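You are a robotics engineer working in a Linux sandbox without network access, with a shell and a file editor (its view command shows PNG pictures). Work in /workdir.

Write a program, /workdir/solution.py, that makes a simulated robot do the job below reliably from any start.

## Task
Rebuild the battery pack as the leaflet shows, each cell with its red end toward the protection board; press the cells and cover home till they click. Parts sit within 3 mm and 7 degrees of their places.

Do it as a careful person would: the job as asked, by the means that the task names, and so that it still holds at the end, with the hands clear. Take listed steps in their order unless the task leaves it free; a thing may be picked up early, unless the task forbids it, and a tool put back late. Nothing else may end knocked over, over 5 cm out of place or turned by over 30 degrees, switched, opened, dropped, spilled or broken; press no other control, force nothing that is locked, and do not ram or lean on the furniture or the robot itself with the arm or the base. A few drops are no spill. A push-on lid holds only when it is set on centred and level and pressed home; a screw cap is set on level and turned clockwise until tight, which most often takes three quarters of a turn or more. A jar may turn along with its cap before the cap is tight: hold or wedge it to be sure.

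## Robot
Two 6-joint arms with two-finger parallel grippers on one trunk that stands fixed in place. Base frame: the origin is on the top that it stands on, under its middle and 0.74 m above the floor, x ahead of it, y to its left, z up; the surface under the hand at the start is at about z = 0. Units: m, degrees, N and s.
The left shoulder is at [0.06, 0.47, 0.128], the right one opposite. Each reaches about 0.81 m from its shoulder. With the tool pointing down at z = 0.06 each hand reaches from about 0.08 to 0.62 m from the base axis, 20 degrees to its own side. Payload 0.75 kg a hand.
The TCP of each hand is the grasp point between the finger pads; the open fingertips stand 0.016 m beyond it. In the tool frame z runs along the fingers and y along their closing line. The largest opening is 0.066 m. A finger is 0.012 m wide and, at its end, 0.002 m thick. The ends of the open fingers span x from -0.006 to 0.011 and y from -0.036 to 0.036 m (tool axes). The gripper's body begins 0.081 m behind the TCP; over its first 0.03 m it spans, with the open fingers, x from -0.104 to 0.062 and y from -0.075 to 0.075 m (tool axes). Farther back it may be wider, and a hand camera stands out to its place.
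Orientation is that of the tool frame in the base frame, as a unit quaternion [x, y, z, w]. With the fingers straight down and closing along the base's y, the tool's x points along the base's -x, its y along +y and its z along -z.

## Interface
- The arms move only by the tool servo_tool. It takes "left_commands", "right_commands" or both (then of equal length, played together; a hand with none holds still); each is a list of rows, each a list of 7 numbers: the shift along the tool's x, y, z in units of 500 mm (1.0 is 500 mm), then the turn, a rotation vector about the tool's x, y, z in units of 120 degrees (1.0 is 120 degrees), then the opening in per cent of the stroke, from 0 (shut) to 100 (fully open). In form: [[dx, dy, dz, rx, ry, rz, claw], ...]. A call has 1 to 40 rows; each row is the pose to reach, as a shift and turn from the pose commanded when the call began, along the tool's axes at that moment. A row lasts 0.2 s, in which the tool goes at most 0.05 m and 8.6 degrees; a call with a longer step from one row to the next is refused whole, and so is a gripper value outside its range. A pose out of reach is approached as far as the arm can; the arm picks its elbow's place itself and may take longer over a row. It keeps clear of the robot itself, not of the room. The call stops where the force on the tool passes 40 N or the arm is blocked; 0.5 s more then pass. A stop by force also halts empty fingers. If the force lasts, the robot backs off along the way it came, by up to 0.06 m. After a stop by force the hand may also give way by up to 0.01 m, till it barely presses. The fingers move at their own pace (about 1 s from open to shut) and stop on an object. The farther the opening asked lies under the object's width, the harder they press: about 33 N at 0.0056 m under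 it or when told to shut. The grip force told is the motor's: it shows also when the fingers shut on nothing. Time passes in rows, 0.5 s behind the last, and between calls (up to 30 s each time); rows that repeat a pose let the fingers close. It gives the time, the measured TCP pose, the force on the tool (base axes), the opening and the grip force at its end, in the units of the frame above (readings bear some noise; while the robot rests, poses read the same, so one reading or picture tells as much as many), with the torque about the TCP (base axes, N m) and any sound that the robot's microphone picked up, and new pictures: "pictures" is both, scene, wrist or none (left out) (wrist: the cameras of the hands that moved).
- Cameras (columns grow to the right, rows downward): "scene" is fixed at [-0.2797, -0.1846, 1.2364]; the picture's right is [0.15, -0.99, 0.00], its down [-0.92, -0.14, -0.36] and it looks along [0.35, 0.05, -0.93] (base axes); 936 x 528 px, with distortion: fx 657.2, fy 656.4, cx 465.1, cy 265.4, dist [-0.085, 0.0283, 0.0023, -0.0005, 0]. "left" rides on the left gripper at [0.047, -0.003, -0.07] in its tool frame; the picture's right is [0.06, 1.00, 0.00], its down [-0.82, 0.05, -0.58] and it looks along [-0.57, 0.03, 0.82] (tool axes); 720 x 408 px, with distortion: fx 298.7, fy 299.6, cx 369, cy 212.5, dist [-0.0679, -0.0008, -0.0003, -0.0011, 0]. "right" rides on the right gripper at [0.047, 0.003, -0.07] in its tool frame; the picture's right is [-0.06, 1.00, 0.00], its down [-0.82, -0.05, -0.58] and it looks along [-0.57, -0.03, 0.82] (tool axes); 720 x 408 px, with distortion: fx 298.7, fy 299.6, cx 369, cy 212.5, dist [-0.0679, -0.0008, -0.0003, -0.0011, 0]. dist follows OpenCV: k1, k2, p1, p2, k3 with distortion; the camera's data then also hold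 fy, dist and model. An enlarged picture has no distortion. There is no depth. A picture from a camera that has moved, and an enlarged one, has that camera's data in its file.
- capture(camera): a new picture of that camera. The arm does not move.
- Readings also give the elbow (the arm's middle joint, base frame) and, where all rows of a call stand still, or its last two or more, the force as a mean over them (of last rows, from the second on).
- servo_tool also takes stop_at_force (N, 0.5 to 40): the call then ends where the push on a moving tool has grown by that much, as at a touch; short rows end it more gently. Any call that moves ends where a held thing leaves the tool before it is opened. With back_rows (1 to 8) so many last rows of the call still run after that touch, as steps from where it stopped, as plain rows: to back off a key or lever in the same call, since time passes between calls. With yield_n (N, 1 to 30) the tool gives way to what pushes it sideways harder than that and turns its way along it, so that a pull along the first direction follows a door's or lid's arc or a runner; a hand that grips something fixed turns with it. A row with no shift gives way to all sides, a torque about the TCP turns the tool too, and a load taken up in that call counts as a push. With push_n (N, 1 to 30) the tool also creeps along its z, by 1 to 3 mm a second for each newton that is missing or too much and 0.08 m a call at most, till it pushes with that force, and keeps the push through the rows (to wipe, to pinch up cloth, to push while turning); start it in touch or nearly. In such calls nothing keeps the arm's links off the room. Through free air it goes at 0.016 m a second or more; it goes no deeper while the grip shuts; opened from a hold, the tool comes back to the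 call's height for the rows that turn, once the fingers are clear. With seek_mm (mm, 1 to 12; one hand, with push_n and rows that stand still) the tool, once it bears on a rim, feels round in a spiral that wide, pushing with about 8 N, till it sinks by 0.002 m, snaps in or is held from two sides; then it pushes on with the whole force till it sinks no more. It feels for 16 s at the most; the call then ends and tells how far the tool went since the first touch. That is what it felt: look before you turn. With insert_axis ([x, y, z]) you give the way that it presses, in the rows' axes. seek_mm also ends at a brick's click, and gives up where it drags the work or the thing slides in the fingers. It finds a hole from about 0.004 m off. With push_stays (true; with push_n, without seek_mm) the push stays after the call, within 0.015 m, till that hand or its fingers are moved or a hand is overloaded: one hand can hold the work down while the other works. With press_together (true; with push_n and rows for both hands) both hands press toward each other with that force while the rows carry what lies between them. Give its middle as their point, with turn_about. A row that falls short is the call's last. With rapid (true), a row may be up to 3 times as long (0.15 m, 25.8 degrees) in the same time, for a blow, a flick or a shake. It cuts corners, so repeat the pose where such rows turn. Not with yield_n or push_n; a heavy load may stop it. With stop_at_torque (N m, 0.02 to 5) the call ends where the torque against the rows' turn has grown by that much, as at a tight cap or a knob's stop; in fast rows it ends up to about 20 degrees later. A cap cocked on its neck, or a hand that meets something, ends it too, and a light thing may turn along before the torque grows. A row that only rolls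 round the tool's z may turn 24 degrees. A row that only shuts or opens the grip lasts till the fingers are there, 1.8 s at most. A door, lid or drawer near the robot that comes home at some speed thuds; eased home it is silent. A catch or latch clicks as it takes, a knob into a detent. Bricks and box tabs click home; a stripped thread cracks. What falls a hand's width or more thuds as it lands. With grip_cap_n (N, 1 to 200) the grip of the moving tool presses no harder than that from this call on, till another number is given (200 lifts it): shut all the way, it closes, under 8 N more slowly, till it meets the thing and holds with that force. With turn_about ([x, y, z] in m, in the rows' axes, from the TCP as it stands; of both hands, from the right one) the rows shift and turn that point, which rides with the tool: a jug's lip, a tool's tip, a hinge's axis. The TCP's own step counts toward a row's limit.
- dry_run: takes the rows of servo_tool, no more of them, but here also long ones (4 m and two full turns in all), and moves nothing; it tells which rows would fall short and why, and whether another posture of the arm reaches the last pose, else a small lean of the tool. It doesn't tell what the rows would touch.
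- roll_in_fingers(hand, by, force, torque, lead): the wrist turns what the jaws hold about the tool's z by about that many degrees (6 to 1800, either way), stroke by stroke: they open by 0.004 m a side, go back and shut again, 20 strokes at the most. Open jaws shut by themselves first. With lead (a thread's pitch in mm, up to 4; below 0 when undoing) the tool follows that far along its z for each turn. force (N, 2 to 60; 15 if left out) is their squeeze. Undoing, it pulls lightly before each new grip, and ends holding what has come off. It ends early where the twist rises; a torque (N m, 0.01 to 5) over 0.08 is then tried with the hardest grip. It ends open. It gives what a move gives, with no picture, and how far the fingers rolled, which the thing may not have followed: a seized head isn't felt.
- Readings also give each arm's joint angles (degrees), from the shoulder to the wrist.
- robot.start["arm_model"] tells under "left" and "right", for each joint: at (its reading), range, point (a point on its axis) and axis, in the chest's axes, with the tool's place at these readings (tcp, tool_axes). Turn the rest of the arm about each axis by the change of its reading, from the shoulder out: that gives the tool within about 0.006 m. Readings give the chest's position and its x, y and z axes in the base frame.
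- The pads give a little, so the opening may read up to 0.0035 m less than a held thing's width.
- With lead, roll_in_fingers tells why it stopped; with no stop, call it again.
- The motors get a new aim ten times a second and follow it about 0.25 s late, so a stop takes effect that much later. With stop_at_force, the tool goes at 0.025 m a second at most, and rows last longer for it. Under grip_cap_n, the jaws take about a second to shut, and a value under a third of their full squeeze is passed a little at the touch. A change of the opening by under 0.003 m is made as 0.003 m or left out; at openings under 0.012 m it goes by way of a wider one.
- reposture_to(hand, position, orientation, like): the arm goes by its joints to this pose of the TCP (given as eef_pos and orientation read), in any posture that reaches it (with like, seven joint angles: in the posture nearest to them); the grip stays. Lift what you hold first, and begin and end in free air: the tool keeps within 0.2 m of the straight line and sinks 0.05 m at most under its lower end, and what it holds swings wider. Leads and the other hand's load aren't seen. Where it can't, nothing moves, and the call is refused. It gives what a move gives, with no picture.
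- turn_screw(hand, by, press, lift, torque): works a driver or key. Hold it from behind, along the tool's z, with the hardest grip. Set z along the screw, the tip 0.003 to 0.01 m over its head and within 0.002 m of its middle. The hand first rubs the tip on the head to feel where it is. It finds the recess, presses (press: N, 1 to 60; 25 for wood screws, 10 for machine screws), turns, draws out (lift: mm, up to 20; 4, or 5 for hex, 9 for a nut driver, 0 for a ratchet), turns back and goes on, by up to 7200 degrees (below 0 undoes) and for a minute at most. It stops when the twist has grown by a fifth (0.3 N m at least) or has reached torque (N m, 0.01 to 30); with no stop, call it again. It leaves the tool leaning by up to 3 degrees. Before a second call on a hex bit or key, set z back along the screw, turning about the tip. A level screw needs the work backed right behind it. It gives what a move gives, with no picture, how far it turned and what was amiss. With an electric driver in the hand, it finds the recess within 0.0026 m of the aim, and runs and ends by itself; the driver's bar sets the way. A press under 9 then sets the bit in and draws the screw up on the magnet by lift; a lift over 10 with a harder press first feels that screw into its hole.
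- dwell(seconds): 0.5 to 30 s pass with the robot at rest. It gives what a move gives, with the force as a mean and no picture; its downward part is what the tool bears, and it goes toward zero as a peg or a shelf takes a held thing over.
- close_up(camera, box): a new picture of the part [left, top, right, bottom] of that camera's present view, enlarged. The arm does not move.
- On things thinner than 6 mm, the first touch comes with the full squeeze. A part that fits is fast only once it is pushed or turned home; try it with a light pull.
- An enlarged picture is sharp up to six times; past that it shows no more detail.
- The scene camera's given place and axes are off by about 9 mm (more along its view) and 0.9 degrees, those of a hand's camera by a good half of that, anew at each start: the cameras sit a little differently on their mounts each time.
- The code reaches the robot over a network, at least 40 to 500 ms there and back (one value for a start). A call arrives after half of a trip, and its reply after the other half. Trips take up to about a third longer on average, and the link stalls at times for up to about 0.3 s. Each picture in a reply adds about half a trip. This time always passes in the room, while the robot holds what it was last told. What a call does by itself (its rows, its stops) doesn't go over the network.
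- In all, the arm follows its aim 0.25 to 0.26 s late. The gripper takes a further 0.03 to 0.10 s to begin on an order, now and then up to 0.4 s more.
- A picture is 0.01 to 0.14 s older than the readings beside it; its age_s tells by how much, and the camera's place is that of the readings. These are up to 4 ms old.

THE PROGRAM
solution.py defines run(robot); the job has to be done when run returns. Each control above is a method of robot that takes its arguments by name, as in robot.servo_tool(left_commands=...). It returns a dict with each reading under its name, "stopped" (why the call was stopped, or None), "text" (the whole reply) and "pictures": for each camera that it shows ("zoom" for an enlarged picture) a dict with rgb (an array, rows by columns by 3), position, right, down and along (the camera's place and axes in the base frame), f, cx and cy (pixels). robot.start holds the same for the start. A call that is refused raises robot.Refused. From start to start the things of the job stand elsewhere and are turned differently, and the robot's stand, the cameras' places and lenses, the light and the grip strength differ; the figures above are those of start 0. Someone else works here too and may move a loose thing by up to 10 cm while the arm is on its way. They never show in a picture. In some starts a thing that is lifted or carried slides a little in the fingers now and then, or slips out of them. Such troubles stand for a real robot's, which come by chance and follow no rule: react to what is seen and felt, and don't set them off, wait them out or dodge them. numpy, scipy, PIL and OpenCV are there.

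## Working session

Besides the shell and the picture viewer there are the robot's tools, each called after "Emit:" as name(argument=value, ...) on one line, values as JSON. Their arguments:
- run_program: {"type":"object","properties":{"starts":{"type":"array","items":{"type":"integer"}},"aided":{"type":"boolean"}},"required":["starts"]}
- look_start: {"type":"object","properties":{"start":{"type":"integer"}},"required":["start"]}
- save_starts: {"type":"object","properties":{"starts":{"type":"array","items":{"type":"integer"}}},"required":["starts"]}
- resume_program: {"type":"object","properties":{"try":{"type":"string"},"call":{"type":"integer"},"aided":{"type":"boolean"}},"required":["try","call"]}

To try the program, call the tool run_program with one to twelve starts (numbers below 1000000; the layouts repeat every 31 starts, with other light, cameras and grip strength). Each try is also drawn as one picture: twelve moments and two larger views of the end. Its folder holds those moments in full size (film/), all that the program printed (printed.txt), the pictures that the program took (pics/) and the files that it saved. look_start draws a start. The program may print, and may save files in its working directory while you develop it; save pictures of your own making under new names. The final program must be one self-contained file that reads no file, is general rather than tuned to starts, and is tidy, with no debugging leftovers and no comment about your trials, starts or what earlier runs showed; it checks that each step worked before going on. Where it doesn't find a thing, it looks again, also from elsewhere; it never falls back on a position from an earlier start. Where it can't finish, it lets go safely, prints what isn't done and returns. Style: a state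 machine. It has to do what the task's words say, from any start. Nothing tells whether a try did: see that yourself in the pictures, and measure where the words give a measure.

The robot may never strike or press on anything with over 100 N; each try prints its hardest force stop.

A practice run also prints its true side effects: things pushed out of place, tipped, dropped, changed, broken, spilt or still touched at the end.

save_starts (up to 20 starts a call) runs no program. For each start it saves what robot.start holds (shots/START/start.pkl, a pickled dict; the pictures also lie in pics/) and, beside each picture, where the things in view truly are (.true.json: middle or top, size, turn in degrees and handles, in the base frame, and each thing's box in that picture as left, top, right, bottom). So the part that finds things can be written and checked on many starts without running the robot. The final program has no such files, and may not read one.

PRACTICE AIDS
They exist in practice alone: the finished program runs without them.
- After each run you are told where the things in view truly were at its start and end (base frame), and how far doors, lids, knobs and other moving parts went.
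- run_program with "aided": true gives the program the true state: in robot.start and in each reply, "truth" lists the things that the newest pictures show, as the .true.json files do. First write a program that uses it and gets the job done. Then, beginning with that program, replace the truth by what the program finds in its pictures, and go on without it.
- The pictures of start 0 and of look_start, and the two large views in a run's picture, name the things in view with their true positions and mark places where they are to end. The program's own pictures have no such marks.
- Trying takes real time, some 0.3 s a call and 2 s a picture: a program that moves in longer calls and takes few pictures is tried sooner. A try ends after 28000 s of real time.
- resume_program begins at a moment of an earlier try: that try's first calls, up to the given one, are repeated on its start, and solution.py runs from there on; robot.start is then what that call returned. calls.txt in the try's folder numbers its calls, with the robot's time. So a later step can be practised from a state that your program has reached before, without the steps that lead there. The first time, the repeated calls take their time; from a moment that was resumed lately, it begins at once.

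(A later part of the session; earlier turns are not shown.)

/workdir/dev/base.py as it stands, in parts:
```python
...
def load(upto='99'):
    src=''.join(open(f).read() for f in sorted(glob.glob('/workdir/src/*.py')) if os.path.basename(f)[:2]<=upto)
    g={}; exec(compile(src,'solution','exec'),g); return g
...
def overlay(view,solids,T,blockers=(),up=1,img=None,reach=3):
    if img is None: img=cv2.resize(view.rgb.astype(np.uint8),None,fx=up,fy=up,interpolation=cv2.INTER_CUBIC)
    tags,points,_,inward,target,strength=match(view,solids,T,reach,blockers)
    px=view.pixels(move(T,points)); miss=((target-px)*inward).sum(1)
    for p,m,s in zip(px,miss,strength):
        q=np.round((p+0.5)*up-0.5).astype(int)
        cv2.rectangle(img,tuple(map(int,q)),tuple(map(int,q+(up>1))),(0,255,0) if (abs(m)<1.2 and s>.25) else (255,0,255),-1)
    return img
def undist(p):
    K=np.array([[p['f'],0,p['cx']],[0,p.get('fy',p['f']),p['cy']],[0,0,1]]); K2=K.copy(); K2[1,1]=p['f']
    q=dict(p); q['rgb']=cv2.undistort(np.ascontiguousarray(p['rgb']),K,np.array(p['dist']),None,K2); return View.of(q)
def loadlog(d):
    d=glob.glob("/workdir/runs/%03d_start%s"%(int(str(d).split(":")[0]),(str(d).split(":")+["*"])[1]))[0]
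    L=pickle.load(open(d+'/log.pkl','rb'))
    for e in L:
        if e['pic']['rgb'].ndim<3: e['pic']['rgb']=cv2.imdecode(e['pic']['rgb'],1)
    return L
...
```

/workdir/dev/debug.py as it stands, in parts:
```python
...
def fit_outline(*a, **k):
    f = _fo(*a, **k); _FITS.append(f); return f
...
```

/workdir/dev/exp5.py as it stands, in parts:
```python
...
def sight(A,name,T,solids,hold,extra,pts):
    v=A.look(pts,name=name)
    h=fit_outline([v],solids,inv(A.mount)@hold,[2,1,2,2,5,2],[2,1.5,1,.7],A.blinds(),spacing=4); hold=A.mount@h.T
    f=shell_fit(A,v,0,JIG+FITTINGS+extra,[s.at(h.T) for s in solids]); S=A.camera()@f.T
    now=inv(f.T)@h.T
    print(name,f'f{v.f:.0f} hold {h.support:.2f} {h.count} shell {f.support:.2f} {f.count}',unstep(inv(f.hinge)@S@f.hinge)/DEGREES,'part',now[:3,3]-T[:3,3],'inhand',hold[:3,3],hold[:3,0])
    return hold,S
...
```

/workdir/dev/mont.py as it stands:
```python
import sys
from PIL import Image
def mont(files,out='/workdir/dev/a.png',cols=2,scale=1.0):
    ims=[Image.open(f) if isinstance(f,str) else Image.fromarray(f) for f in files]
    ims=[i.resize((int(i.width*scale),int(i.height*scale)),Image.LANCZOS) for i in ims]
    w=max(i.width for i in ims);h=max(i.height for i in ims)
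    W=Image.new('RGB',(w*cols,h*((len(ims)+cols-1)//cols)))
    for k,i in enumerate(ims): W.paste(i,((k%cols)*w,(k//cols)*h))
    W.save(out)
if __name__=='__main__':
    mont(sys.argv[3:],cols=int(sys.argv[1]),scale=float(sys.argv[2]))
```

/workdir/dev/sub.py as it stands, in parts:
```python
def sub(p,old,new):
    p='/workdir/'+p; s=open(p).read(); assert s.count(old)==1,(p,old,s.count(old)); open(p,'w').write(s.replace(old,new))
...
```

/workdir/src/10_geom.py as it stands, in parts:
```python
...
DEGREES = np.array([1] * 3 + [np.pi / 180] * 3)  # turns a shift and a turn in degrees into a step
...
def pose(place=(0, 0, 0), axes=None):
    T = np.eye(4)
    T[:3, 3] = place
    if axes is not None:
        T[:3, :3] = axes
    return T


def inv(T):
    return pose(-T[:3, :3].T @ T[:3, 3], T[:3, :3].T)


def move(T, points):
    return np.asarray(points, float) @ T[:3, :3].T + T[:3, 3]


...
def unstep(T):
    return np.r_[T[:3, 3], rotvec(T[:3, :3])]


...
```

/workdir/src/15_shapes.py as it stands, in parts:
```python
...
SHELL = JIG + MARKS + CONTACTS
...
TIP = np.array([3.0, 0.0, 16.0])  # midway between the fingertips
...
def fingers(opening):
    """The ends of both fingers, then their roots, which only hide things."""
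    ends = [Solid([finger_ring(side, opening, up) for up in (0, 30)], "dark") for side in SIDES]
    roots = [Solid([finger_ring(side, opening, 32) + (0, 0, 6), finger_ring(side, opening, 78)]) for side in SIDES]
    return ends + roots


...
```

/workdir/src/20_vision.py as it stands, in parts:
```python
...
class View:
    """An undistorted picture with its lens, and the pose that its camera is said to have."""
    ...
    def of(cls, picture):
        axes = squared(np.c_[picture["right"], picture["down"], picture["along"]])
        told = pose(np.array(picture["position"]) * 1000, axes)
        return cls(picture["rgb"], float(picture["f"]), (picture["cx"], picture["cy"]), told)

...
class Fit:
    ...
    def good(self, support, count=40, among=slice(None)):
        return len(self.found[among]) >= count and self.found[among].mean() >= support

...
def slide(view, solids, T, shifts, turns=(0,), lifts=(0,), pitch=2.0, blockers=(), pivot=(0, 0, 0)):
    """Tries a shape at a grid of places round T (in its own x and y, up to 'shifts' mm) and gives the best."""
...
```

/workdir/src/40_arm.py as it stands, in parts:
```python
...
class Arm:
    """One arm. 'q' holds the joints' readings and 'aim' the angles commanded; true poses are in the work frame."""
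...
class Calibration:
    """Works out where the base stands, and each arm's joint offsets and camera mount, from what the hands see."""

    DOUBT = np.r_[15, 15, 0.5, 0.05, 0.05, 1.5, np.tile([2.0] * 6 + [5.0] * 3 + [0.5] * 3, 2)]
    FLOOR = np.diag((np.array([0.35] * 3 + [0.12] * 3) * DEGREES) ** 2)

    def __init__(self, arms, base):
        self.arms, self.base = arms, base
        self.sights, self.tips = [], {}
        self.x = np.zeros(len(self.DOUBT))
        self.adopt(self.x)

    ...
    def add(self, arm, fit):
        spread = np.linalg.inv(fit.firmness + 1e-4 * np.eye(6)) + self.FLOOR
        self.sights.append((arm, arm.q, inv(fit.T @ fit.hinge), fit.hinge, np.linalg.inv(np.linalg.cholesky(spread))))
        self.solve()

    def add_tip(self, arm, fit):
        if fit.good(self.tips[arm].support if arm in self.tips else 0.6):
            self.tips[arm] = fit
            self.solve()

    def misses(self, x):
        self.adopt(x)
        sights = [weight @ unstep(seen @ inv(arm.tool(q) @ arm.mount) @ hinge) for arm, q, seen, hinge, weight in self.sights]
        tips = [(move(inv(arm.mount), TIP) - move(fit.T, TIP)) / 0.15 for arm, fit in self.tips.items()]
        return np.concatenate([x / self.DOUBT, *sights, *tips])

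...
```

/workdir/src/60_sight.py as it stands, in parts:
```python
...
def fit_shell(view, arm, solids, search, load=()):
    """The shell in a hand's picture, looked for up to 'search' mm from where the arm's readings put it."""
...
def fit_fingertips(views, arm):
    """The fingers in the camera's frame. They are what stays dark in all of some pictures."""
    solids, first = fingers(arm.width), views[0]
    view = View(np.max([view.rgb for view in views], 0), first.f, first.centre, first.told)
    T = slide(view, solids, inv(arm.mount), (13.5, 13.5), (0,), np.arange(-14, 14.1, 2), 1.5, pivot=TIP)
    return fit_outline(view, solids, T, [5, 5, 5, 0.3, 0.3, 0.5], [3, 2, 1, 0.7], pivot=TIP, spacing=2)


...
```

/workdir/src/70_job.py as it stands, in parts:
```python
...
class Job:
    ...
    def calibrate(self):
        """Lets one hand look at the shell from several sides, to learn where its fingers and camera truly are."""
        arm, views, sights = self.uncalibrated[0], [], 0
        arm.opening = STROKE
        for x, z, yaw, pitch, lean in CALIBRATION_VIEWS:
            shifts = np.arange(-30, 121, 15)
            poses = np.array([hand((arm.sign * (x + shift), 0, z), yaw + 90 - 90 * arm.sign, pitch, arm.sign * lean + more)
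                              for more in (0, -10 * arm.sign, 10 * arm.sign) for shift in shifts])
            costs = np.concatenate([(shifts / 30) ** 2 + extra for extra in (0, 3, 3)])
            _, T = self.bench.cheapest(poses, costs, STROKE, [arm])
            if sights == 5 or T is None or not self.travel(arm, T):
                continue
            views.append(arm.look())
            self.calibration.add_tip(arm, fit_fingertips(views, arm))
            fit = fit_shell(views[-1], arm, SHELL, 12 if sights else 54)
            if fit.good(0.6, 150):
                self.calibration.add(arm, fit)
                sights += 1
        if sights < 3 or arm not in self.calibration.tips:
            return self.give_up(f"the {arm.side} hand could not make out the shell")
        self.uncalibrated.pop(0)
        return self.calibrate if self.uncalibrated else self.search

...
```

View /workdir/dev/a.png

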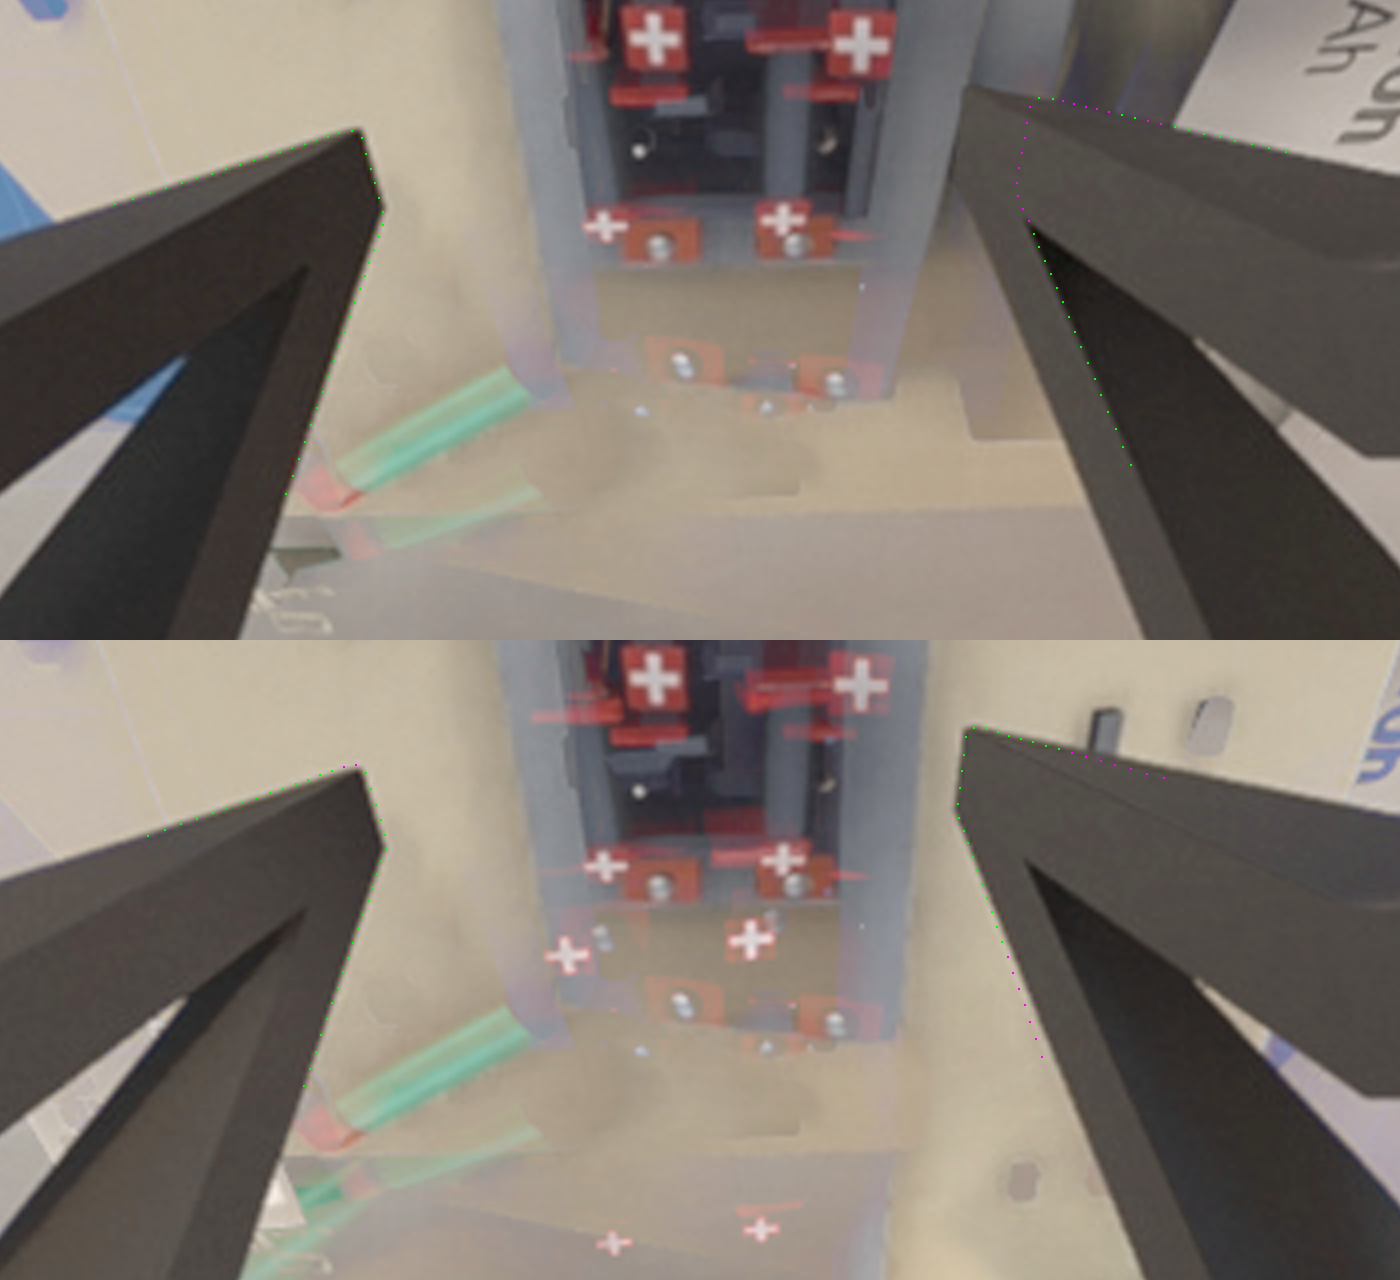

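```bash
cd /workdir; grep -h -B0 "fit_fingertips" runs/0{15,16,17,18,19,20,21,22,23,24}_*/log.txt | awk '{print $(NF)}' | cut -c1-4 | sort | uniq -c; grep -H " res " runs/0{15,16,17,18,19,20,21,22,23,24}_*/log.txt | awk '{print $1, $NF}' | awk 'NR%2==0' | tr '\n' ';' | sed 's#runs/##g; s#/log.txt:##g'; ls shots | wc -l
```

```text
    329 --
      1 0.57
      1 0.58
      1 0.62
      1 0.63
      1 0.64
      2 0.68
      1 0.69
      2 0.70
      2 0.71
      1 0.75
      3 0.76
      1 0.77
      7 0.78
      4 0.79
      6 0.81
      6 0.82
      6 0.84
      3 0.85
      7 0.86
      3 0.87
      5 0.88
      3 0.89
      6 0.90
      9 0.91
     11 0.92
     10 0.93
      5 0.94
      5 0.95
     19 0.96
     11 0.97
     18 0.98
     14 0.99
    155 1.00
015_start0 1.77;015_start13 2.27;016_start1 2.19;016_start10 1.82;016_start17 1.80;016_start22 1.61;016_start25 1.65;016_start27 1.72;016_start29 2.03;016_start3 1.76;016_start30 2.13;016_start4 1.89;016_start6 1.40;016_start7 1.38;017_start37 2.22;017_start60 1.99;018_start70 1.62;018_start71 1.59;018_start73 1.63;018_start74 1.81;018_start76 2.24;018_start77 2.43;018_start78 1.86;018_start80 1.66;018_start81 1.85;018_start82 1.48;018_start83 1.70;024_start1005 1.49;024_start50026 1.94;024_start70 1.56;024_start700045 14.56;024_start71 1.65;024_start91 1.13;95grep: runs/019_*/log.txt: No such file or directory
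grep: runs/020_*/log.txt: No such file or directory
grep: runs/021_*/log.txt: No such file or directory
grep: runs/022_*/log.txt: No such file or directory
grep: runs/019_*/log.txt: No such file or directory
grep: runs/020_*/log.txt: No such file or directory
grep: runs/021_*/log.txt: No such file or directory
grep: runs/022_*/log.txt: No such file or directory
```

```bash
cd /workdir/dev; cat > t41.py <<'E'
from base import *
class A: pass
def multi(views, mount, width, groups, doubt):
    solids, first = fingers(width), views[0]
    view = View(np.max([view.rgb for view in views], 0), first.f, first.centre, first.told)
    starts = [slide(view, solids, inv(mount), (16.5, 16.5), (0,), g, 1.5, pivot=TIP) for g in groups]
    return [fit_outline(view, solids, T, doubt, [3, 2, 1, 0.7], pivot=TIP, spacing=2) for T in starts]
if __name__=='__main__':
  out=[]
  for n in sorted(int(d) for d in os.listdir('../shots')):
    s=pickle.load(open(f'../shots/{n}/start.pkl','rb'))
    r=A(); r.start=s
    for side in ('right','left'):
        arm=Arm(r,side); v=undist(s['pictures'][side])
        t=time.time(); old=fit_fingertips([v],arm); t1=time.time()
        fits=multi([v],arm.told_mount,arm.width,np.arange(-19,19.1,2).reshape(5,4),[5,5,5,.5,.5,.5]); t2=time.time()
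        b=max(fits,key=lambda f:f.support)
        d=move(arm.told_mount@b.T,TIP)-TIP; do=move(arm.told_mount@old.T,TIP)-TIP
        out.append((b.support,*d))
        if b.support<0.9 or np.abs(d-do).max()>0.5: print(n,side,'old %.2f'%old.support,do,'new %.2f'%b.support,d,np.array([f.support for f in fits]),'%.1f %.1f'%(t1-t,t2-t1))
  out=np.array(out); g=out[out[:,0]>.88]; print(len(out),len(g),g.mean(0),g.std(0),g.min(0),g.max(0))
E
python t41.py
```

```text
1 left old 0.88 [-4.42 -3.59  5.87] new 0.88 [-4.41 -3.58  5.9 ] [0.53 0.5  0.87 0.88 0.88] 0.0 0.1
4 right old 0.74 [2.05 0.02 1.59] new 0.74 [2.04 0.02 1.6 ] [0.5  0.63 0.74 0.74 0.44] 0.0 0.1
6 right old 0.89 [ 4.09  0.38 -2.98] new 0.89 [ 4.12  0.37 -2.99] [0.64 0.89 0.89 0.62 0.42] 0.0 0.1
9 left old 0.88 [ 4.11 -1.89  2.64] new 0.88 [ 4.11 -1.87  2.64] [0.53 0.55 0.88 0.88 0.53] 0.0 0.1
10 left old 0.87 [ 0.27  1.01 -6.95] new 0.87 [ 0.31  1.02 -6.96] [0.48 0.87 0.87 0.52 0.49] 0.0 0.1
13 left old 0.83 [ 6.76 -1.53  3.85] new 0.83 [ 6.78 -1.53  3.85] [0.52 0.57 0.83 0.83 0.42] 0.0 0.1
21 right old 0.88 [ 8.06 -0.74 -3.13] new 0.88 [ 8.06 -0.75 -3.13] [0.81 0.88 0.88 0.54 0.5 ] 0.0 0.1
24 right old 0.88 [-3.81  1.61  2.66] new 0.88 [-3.81  1.61  2.67] [0.85 0.86 0.88 0.88 0.88] 0.0 0.1
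25 left old 0.89 [-11.66  -0.48  10.81] new 0.97 [-15.35  -3.76  20.95] [0.44 0.48 0.78 0.89 0.97] 0.0 0.1
31 right old 0.81 [ 8.55  1.14 -4.2 ] new 0.81 [ 8.59  1.12 -4.19] [0.56 0.81 0.81 0.47 0.43] 0.0 0.1
70 left old 0.79 [-0.09 -6.09  5.13] new 0.79 [-0.09 -6.08  5.14] [0.5  0.76 0.79 0.79 0.55] 0.0 0.1
76 right old 0.63 [ 3.16  2.83 -0.29] new 0.78 [-0.33  0.08  8.74] [0.49 0.63 0.63 0.78 0.78] 0.0 0.1
82 left old 0.89 [-8.13 -3.61  0.11] new 0.89 [-8.11 -3.58  0.06] [0.74 0.89 0.89 0.89 0.54] 0.0 0.1
83 left old 0.89 [0.28 2.46 9.47] new 0.89 [0.33 2.47 9.45] [0.53 0.78 0.6  0.89 0.89] 0.0 0.1
91 right old 0.89 [-1.06  1.63 -0.45] new 0.90 [-1.05  1.63 -0.45] [0.82 0.89 0.9  0.69 0.68] 0.0 0.1
1001 left old 0.89 [ 1.55 -0.9   1.91] new 0.90 [ 1.53 -0.89  1.9 ] [0.72 0.9  0.9  0.9  0.58] 0.0 0.1
1002 left old 0.88 [-6.28  0.19  5.63] new 0.88 [-6.29  0.19  5.63] [0.52 0.49 0.88 0.88 0.51] 0.0 0.1
1007 right old 0.90 [-4.35 -4.05 -0.15] new 0.90 [-4.29 -4.06 -0.18] [0.71 0.9  0.9  0.5  0.52] 0.0 0.1
1008 left old 0.84 [ 2.27 -6.39  0.3 ] new 0.84 [ 2.29 -6.39  0.29] [0.66 0.84 0.84 0.84 0.42] 0.0 0.1
50014 right old 0.80 [ 7.32  2.47 -9.23] new 0.80 [ 7.35  2.48 -9.25] [0.8  0.8  0.49 0.47 0.4 ] 0.0 0.1
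50017 right old 0.88 [ 2.04 -1.01 -5.09] new 0.89 [ 2.1  -1.02 -5.1 ] [0.69 0.89 0.89 0.47 0.42] 0.0 0.1
50018 right old 0.87 [-1.32  2.41 -7.16] new 0.90 [-1.32  2.38 -7.08] [0.61 0.87 0.9  0.4  0.42] 0.0 0.1
50022 left old 0.85 [-2.6  -6.64  8.04] new 0.85 [-2.59 -6.64  8.02] [0.53 0.67 0.85 0.85 0.85] 0.0 0.1
50025 left old 0.88 [-4.08  3.52 -2.73] new 0.88 [-4.06  3.52 -2.75] [0.7  0.88 0.88 0.88 0.4 ] 0.0 0.1
50026 left old 0.76 [ 8.28  1.83 -3.35] new 0.77 [ 8.32  1.85 -3.35] [0.55 0.77 0.77 0.47 0.43] 0.0 0.1
50027 right old 0.89 [-1.55  1.86 -1.78] new 0.89 [-1.57  1.85 -1.78] [0.76 0.89 0.89 0.89 0.45] 0.0 0.1
50027 left old 0.87 [ 4.18 -0.39 -3.79] new 0.87 [ 4.17 -0.4  -3.78] [0.55 0.87 0.87 0.58 0.43] 0.0 0.1
50028 left old 0.87 [10.07 -1.05 -8.78] new 0.87 [10.08 -1.06 -8.79] [0.87 0.87 0.58 0.41 0.4 ] 0.0 0.1
700035 left old 0.88 [ 1.78 -1.76  2.94] new 0.88 [ 1.82 -1.77  2.93] [0.52 0.71 0.88 0.88 0.42] 0.0 0.1
700043 left old 0.86 [12.64  1.44 -2.18] new 0.85 [12.61  1.44 -2.19] [0.71 0.85 0.85 0.53 0.4 ] 0.0 0.1
700044 left old 0.87 [-3.94 -1.18  3.  ] new 0.87 [-3.93 -1.16  2.99] [0.61 0.77 0.87 0.87 0.58] 0.0 0.1
700045 right old 0.87 [ 0.68 -4.29  7.4 ] new 0.87 [ 0.68 -4.27  7.4 ] [0.47 0.85 0.87 0.87 0.63] 0.0 0.1
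190 171 [ 0.96 -0.08  0.17  0.48] [0.04 3.95 3.46 5.33] [  0.88 -15.35  -8.62 -12.26] [ 1.    8.2   9.91 20.95]
```

```bash
cd /workdir/dev; grep -h "fit_fingertips\| res " ../runs/016_start25/log.txt | cut -c1-200; cat > t42.py <<'E'
from t41 import *
ims=[]
for n,side in ((25,'left'),(700045,'right'),(76,'right'),(4,'right')):
    s=pickle.load(open(f'../shots/{n}/start.pkl','rb')); r=A(); r.start=s
    arm=Arm(r,side); v=undist(s['pictures'][side])
    fits=multi([v],arm.told_mount,arm.width,np.arange(-19,19.1,2).reshape(5,4),[5,5,5,.5,.5,.5])
    b=max(fits,key=lambda f:f.support); print(move(b.T,TIP), unstep(arm.told_mount@b.T)/DEGREES)
    im=overlay(v,fingers(66),b.T,up=2,img=cv2.resize(gam(v.rgb),None,fx=2,fy=2,interpolation=cv2.INTER_CUBIC))
    ims.append(im[200:700,300:1200])
mont(ims,cols=2)
E
python t42.py
```

```text
   fit_fingertips [ -2.9 -11.6  92.9] 0.81/174(e0.78/152)
   fit_fingertips [ -2.9 -11.6  92.9] 0.98/174(e0.97/152)
   fit_fingertips [ -2.9 -11.6  92.9] 1.00/174(e1.00/152)
   fit_fingertips [ -2.9 -11.6  92.9] 1.00/174(e1.00/152)
   fit_fingertips [ -2.9 -11.6  92.8] 1.00/175(e1.00/153)
   x [-3.   2.4  0.1 -0.  -0.   0.3  1.   0.  -0.2 -3.3 -0.8  0.9  1.8 -1.6  3.5  0.3  0.2  0.2  0.   0.   0.   0.   0.   0.   0.   0.   0.   0.   0.   0. ] res 1.75
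   fit_fingertips [ -3.5 -13.2 108.2] 0.81/140(e0.81/121)
   fit_fingertips [ -3.5 -13.2 108.2] 1.00/139(e1.00/120)
   fit_fingertips [ -3.5 -13.2 108.2] 1.00/139(e1.00/120)
   fit_fingertips [ -3.5 -13.2 108.2] 1.00/140(e1.00/121)
   fit_fingertips [ -3.5 -13.2 108.1] 1.00/141(e1.00/122)
   x [  2.3   2.1   0.1  -0.   -0.   -0.2   1.7   0.1  -0.2  -3.3  -0.8   1.1   1.9  -1.6   3.5   0.3   0.2   0.2   0.6  -0.2   0.1  -1.5  -0.2  -2.8   4.1   0.1 -25.8   0.2   0.2   0.3] res 1.65
[ -3.56 -13.23 108.19] [-15.36  -3.66  20.96   0.31   0.04  -0.21]
[ -3.71 -17.84 102.34] [ 0.67 -4.14  7.4   0.43  0.04 -0.37]
[  0.44 -17.95 103.87] [-0.39  0.05  8.75 -0.11  0.2   0.04]
[ -0.24 -15.77  96.57] [ 2.07  0.03  1.6   0.01 -0.1  -0.07]
```

View /workdir/dev/a.png

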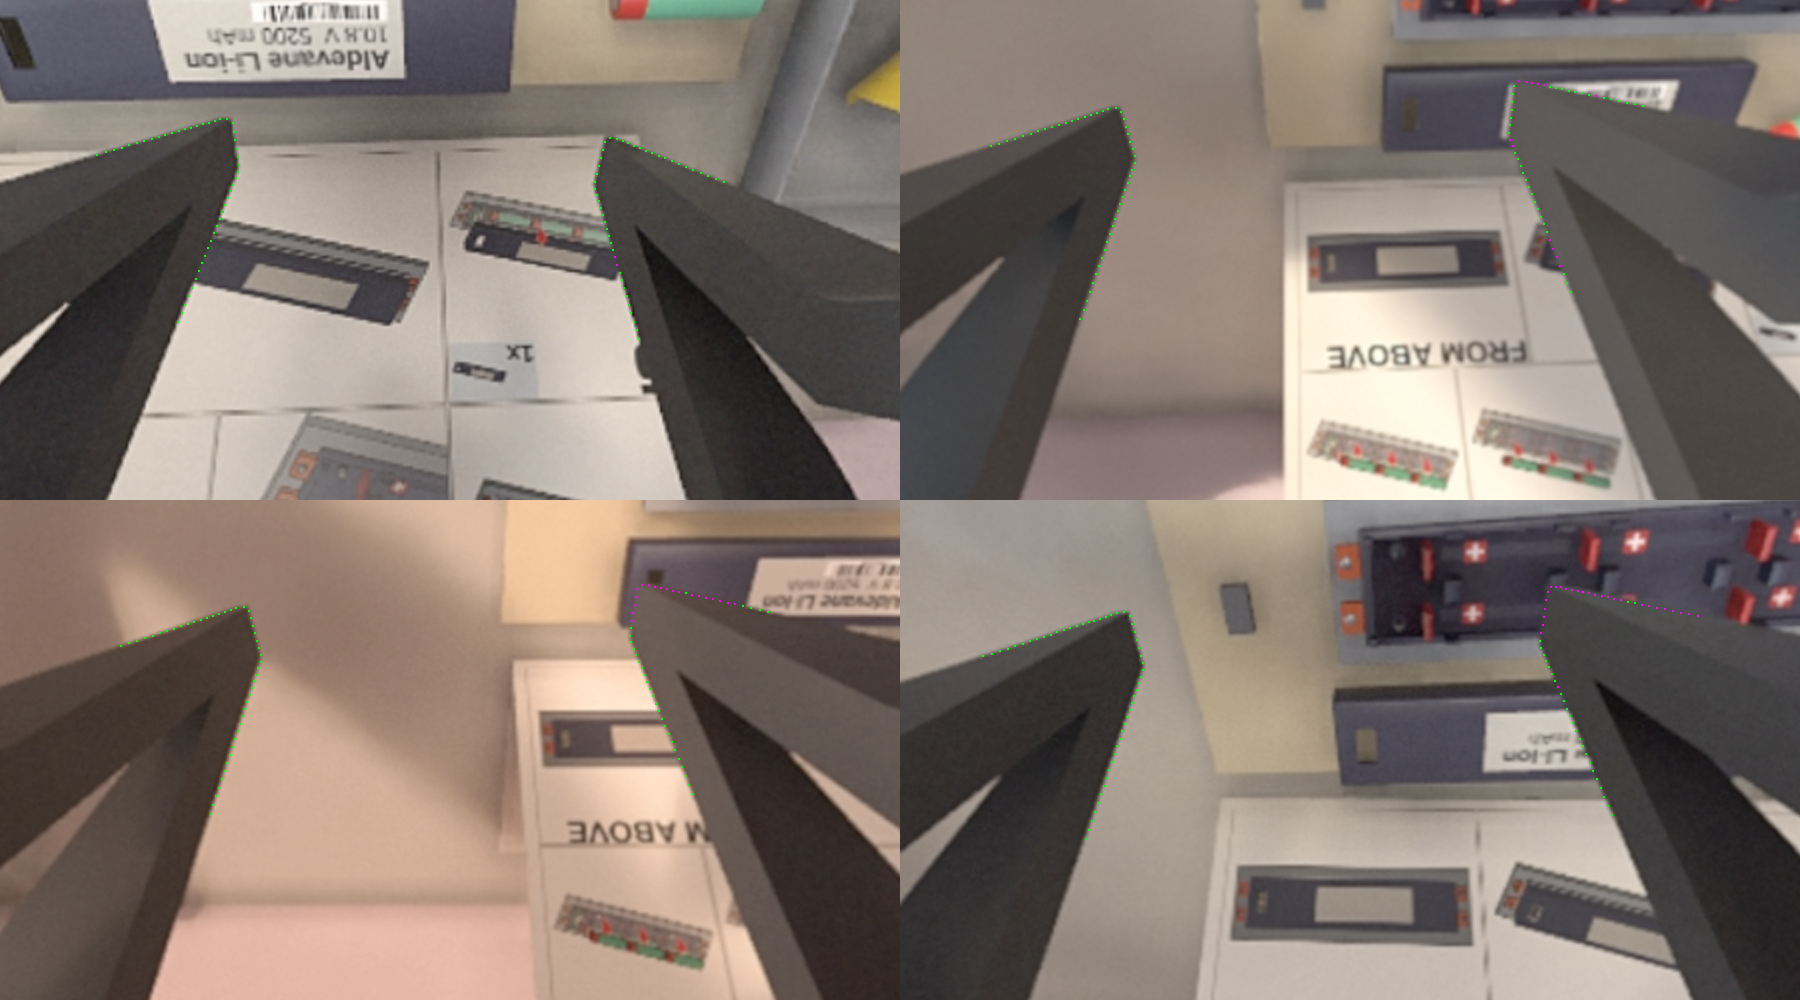

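```bash
cd /workdir/dev; cat sub.py; cat > e1.py <<'E'
from sub import *
p='../src/60_sight.py'
sub(p,'''    T = slide(view, solids, inv(arm.mount), (13.5, 13.5), (0,), np.arange(-14, 14.1, 2), 1.5, pivot=TIP)
    return fit_outline(view, solids, T, [5, 5, 5, 0.3, 0.3, 0.5], [3, 2, 1, 0.7], pivot=TIP, spacing=2)
''','''    starts = [slide(view, solids, pose((0, 0, depth)) @ inv(arm.told_mount), (13.5, 13.5), pitch=1.5, pivot=TIP)
              for depth in range(-24, 33, 4)]
    fits = [fit_outline(view, solids, T, [5] * 3 + [0.5] * 3, [3, 2, 1, 0.7], pivot=TIP, spacing=2) for T in starts]
    return max(fits, key=lambda fit: fit.support)
''')
p='../src/40_arm.py'
sub(p,"[2.0] * 6 + [5.0] * 3 + [0.5] * 3, 2)]","[2.0] * 6 + [4.0, 4.0, 9.0] + [0.5] * 3, 2)]")
sub(p,'''    def misses(self, x):
''','''    def count(self, arm):
        return sum(sight[0] is arm for sight in self.sights)

    def sure(self, arm):
        """Whether an arm has had enough sights, its fingertips were seen well, and all of it agrees."""
        seen = self.count(arm) >= 5 and arm in self.tips and self.tips[arm].good(0.9)
        return seen and np.abs(self.misses(self.x)[len(self.x):]).max() < 4

    def misses(self, x):
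''')
p='../src/70_job.py'
sub(p,"arm, views, sights = self.uncalibrated[0], [], 0","arm, views = self.uncalibrated[0], []")
sub(p,"if sights == 5 or T is None","if self.calibration.sure(arm) or T is None")
sub(p,"SHELL, 12 if sights else 54)","SHELL, 12 if self.calibration.count(arm) else 54)")
sub(p,"                sights += 1\n        if sights < 3 or","        if self.calibration.count(arm) < 3 or")
E
python e1.py; cat > t43.py <<'E'
from base import *
class R: pass
for d in sys.argv[1:]:
    L=loadlog(d); n=int(d.split(':')[1])
    s=pickle.load(open(f'../shots/{n}/start.pkl','rb')); r=R(); r.start=s
    arms=[Arm(r,side) for side in ('right','left')]
    E=[e for e in L if e['name']=='calibrate']
    cal=Calibration(arms,E[0]['base']); views={'right':[],'left':[]}; t=time.time(); out=[]
    for e in E:
        arm=arms[e['camera']=='left']; arm.q=e['q']; arm.width=e['w']; v=View.of(e['pic']); views[arm.side].append(v)
        f=fit_fingertips(views[arm.side],arm); cal.add_tip(arm,f)
        fit=fit_shell(v,arm,SHELL,12 if cal.count(arm) else 54)
        if fit.good(.6,150): cal.add(arm,fit)
        out.append('%.2f/%.0f%s'%(f.support,move(f.T,TIP)[2],'' if fit.good(.6,150) else '!'))
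    print(d,*out,[cal.sure(a) for a in arms],'res %.2f'%np.abs(cal.misses(cal.x)[30:]).max(),'%.1fs'%(time.time()-t))
    if n==700045: print(cal.x)
E
python t43.py 24:700045 16:25 18:76 24:91 24:50026 18:70 18:71 18:73 18:74 18:77 18:78 18:80 18:81 18:82 18:83 16:4 16:6 16:10 16:1 16:3 16:7 16:17
```

```text
def sub(p,old,new):
    p='/workdir/'+p; s=open(p).read(); assert s.count(old)==1,(p,old,s.count(old)); open(p,'w').write(s.replace(old,new))
def between(p,a,b,new):
    p='/workdir/'+p; s=open(p).read(); i=s.index(a); j=s.index(b,i) if b else len(s); open(p,'w').write(s[:i]+new+s[j:])Traceback (most recent call last):
  File "/workdir/dev/e1.py", line 3, in <module>
    sub(p,'''    T = slide(view, solids, inv(arm.mount), (13.5, 13.5), (0,), np.arange(-14, 14.1, 2), 1.5, pivot=TIP)
    ~~~^^^^^^^^^^^^^^^^^^^^^^^^^^^^^^^^^^^^^^^^^^^^^^^^^^^^^^^^^^^^^^^^^^^^^^^^^^^^^^^^^^^^^^^^^^^^^^^^^^^^^^^^^^^^^^
        return fit_outline(view, solids, T, [5, 5, 5, 0.3, 0.3, 0.5], [3, 2, 1, 0.7], pivot=TIP, spacing=2)
        ^^^^^^^^^^^^^^^^^^^^^^^^^^^^^^^^^^^^^^^^^^^^^^^^^^^^^^^^^^^^^^^^^^^^^^^^^^^^^^^^^^^^^^^^^^^^^^^^^^^
    ...<3 lines>...
        return max(fits, key=lambda fit: fit.support)
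        ^^^^^^^^^^^^^^^^^^^^^^^^^^^^^^^^^^^^^^^^^^^^^
    ''')
    ^^^^
  File "/workdir/dev/sub.py", line 2, in sub
    p='/workdir/'+p; s=open(p).read(); assert s.count(old)==1,(p,old,s.count(old)); open(p,'w').write(s.replace(old,new))
                       ~~~~^^^
FileNotFoundError: [Errno 2] No such file or directory: '/workdir/../src/60_sight.py'
Traceback (most recent call last):
  File "/workdir/dev/t43.py", line 12, in <module>
    fit=fit_shell(v,arm,SHELL,12 if cal.count(arm) else 54)
                                    ^^^^^^^^^
AttributeError: 'Calibration' object has no attribute 'count'
```

```bash
cd /workdir/dev; sed -i "s#'../src/#'src/#" e1.py; python e1.py; python t43.py 24:700045 16:25 18:76 24:91 24:50026 18:70 18:71 18:73 18:74 18:77 18:78 18:80 18:81 18:82 18:83 16:4 16:6 16:10 16:1 16:3 16:7 16:17
```

```text
24:700045 0.69/102 0.78/102 0.85/102 0.85/102 1.00/102 1.00/88 1.00/88 1.00/88 1.00/88 1.00/88 [np.True_, np.True_] res 1.86 8.3s
[-13.13  -9.63  -0.05  -0.    -0.     0.28  -0.09  -0.41   0.33   1.    -1.74  -2.4    2.56   4.57  -5.89   0.09   0.92   0.29  -0.68  -0.04  -0.28   0.95   0.54   0.67
  -4.5    0.94   6.96  -0.82   0.36   0.22]
16:25 0.82/93 0.98/93 1.00/93 1.00/93 1.00/93 0.81/108 1.00/108 1.00/108 1.00/108 1.00/108 [np.True_, np.True_] res 1.62 8.0s
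18:76 0.91/104 0.92/104 0.99/104 0.94/104 0.97/104 0.97/102 1.00/102 1.00/102 1.00/102 1.00/102 [np.True_, np.True_] res 2.10 7.9s
24:91 0.99/97 0.99/97 1.00/97 1.00/97 1.00/97 1.00/104 1.00/104 1.00/104 1.00/104 1.00/104 [np.True_, np.True_] res 1.18 7.7s
24:50026 0.75/78 0.87/91 0.92/91 0.92/91 0.98/91 0.78/88 0.86/88 0.86/88 0.91/88 1.00/88 [np.True_, np.True_] res 2.02 7.7s
18:70 0.63/91 0.82/91 0.90/91 0.90/91 1.00/91 0.76/99 0.92/99 0.92/99 0.96/99 1.00/99 [np.True_, np.True_] res 1.55 8.2s
18:71 0.92/88 0.95/88 1.00/88 1.00/88 1.00/88 1.00/94 1.00/94 1.00/94 1.00/94 1.00/94 [np.True_, np.True_] res 1.57 7.8s
18:73 0.63/100 0.86/100 0.92/100 0.93/100 1.00/100 0.76/96 0.96/97 0.98/97 1.00/96 1.00/96 [np.True_, np.True_] res 1.64 8.6s
18:74 0.89/89 0.96/89 0.99/89 0.99/89 1.00/89 0.81/93 0.95/93 0.95/93 0.96/93 1.00/93 [np.True_, np.True_] res 1.82 8.8s
18:77 0.79/92 0.93/92 0.97/92 0.97/92 1.00/92 0.99/94 1.00/94 1.00/94 1.00/94 1.00/94 [np.True_, np.True_] res 2.48 9.3s
18:78 0.91/97 0.98/97 0.98/97 0.98/97 1.00/97 0.86/91 0.95/91 0.95/91 1.00/91 1.00/91 [np.True_, np.True_] res 1.68 9.4s
18:80 0.78/97 0.84/97 0.84/97 0.87/97 1.00/97 0.96/98 1.00/98 1.00/98 1.00/98 1.00/98 [np.True_, np.True_] res 1.59 9.2s
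18:81 0.71/88 0.88/98 0.96/98 0.96/98 1.00/98 0.96/92 1.00/92 1.00/92 1.00/92 1.00/92 [np.True_, np.True_] res 1.79 8.2s
18:82 0.72/89 0.87/90 0.92/90 0.92/90 1.00/90 0.93/100 1.00/100 1.00/100 1.00/100 1.00/100 [np.True_, np.True_] res 1.56 8.4s
18:83 0.78/84 0.85/84 0.90/84 0.84/84 1.00/84 0.82/103 0.96/103 0.97/103 1.00/103 1.00/103 [np.True_, np.True_] res 1.74 8.1s
16:4 0.78/97 0.88/97 0.92/97 0.92/96 0.97/96 0.88/106 1.00/106 1.00/106 1.00/106 1.00/106 [np.True_, np.True_] res 1.93 9.0s
16:6 0.75/92 0.86/92 0.95/92 0.94/92 1.00/92 0.93/96 1.00/96 1.00/96 1.00/96 1.00/95 [np.True_, np.True_] res 1.46 9.4s
16:10 0.83/88 0.89/88 0.96/88 0.99/88 1.00/88 0.98/90 1.00/90 1.00/90 1.00/90 1.00/90 [np.True_, np.True_] res 1.88 9.0s
16:1 0.82/94 0.95/94 0.98/94 0.98/94 1.00/94 0.78/102 0.95/102 0.96/102 0.96/102 1.00/102 [np.True_, np.True_] res 1.91 8.9s
16:3 0.76/88 0.80/88 0.93/89 0.95/88 1.00/88 0.98/100 1.00/100 1.00/100 1.00/100 1.00/100 [np.True_, np.True_] res 1.64 8.6s
16:7 0.82/101 0.93/101 0.98/101 0.96/101 1.00/101 0.86/95 1.00/95 1.00/95 1.00/95 1.00/95 [np.True_, np.True_] res 1.40 9.2s
16:17 0.88/97 0.99/97 0.99/97 0.98/97 1.00/97 0.85/91 1.00/91 0.99/91 0.99/91 1.00/91 [np.True_, np.True_] res 1.69 8.4s
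```

```bash
cd /workdir/dev; cat > e1.py <<'E'
from sub import *
p='src/40_arm.py'
sub(p,"if arm in self.tips else 0.6):","if arm in self.tips else 0.8):")
sub(p,"self.tips[arm].good(0.9)","self.tips[arm].good(0.95)")
E
python e1.py; cat build.sh lg.sh; ./build.sh; python -c "
for L in (0,2,5,24,26,28): print(L,[n for n in range(310000,310062) if n%31==L])"
```

```text
#!/bin/bash
# build.sh [final | EXTRA python line]
cd /workdir
if [ "$1" = final ]; then cat src/*.py > solution.py; else (cat src/*.py dev/debug.py; echo "$1") > solution.py; fi
python -c "import ast;ast.parse(open('/workdir/solution.py').read())" && python -m pyflakes solution.py 2>/dev/null | head
#!/bin/bash
# lg.sh RUN START : filtered log
grep -v "glide True\|settle True\|lead_for \|pic \|width" /workdir/runs/$(printf %03d $1)_start$2/log.txt
0 [310000, 310031]
2 [310002, 310033]
5 [310005, 310036]
24 [310024, 310055]
26 [310026, 310057]
28 [310028, 310059]
```

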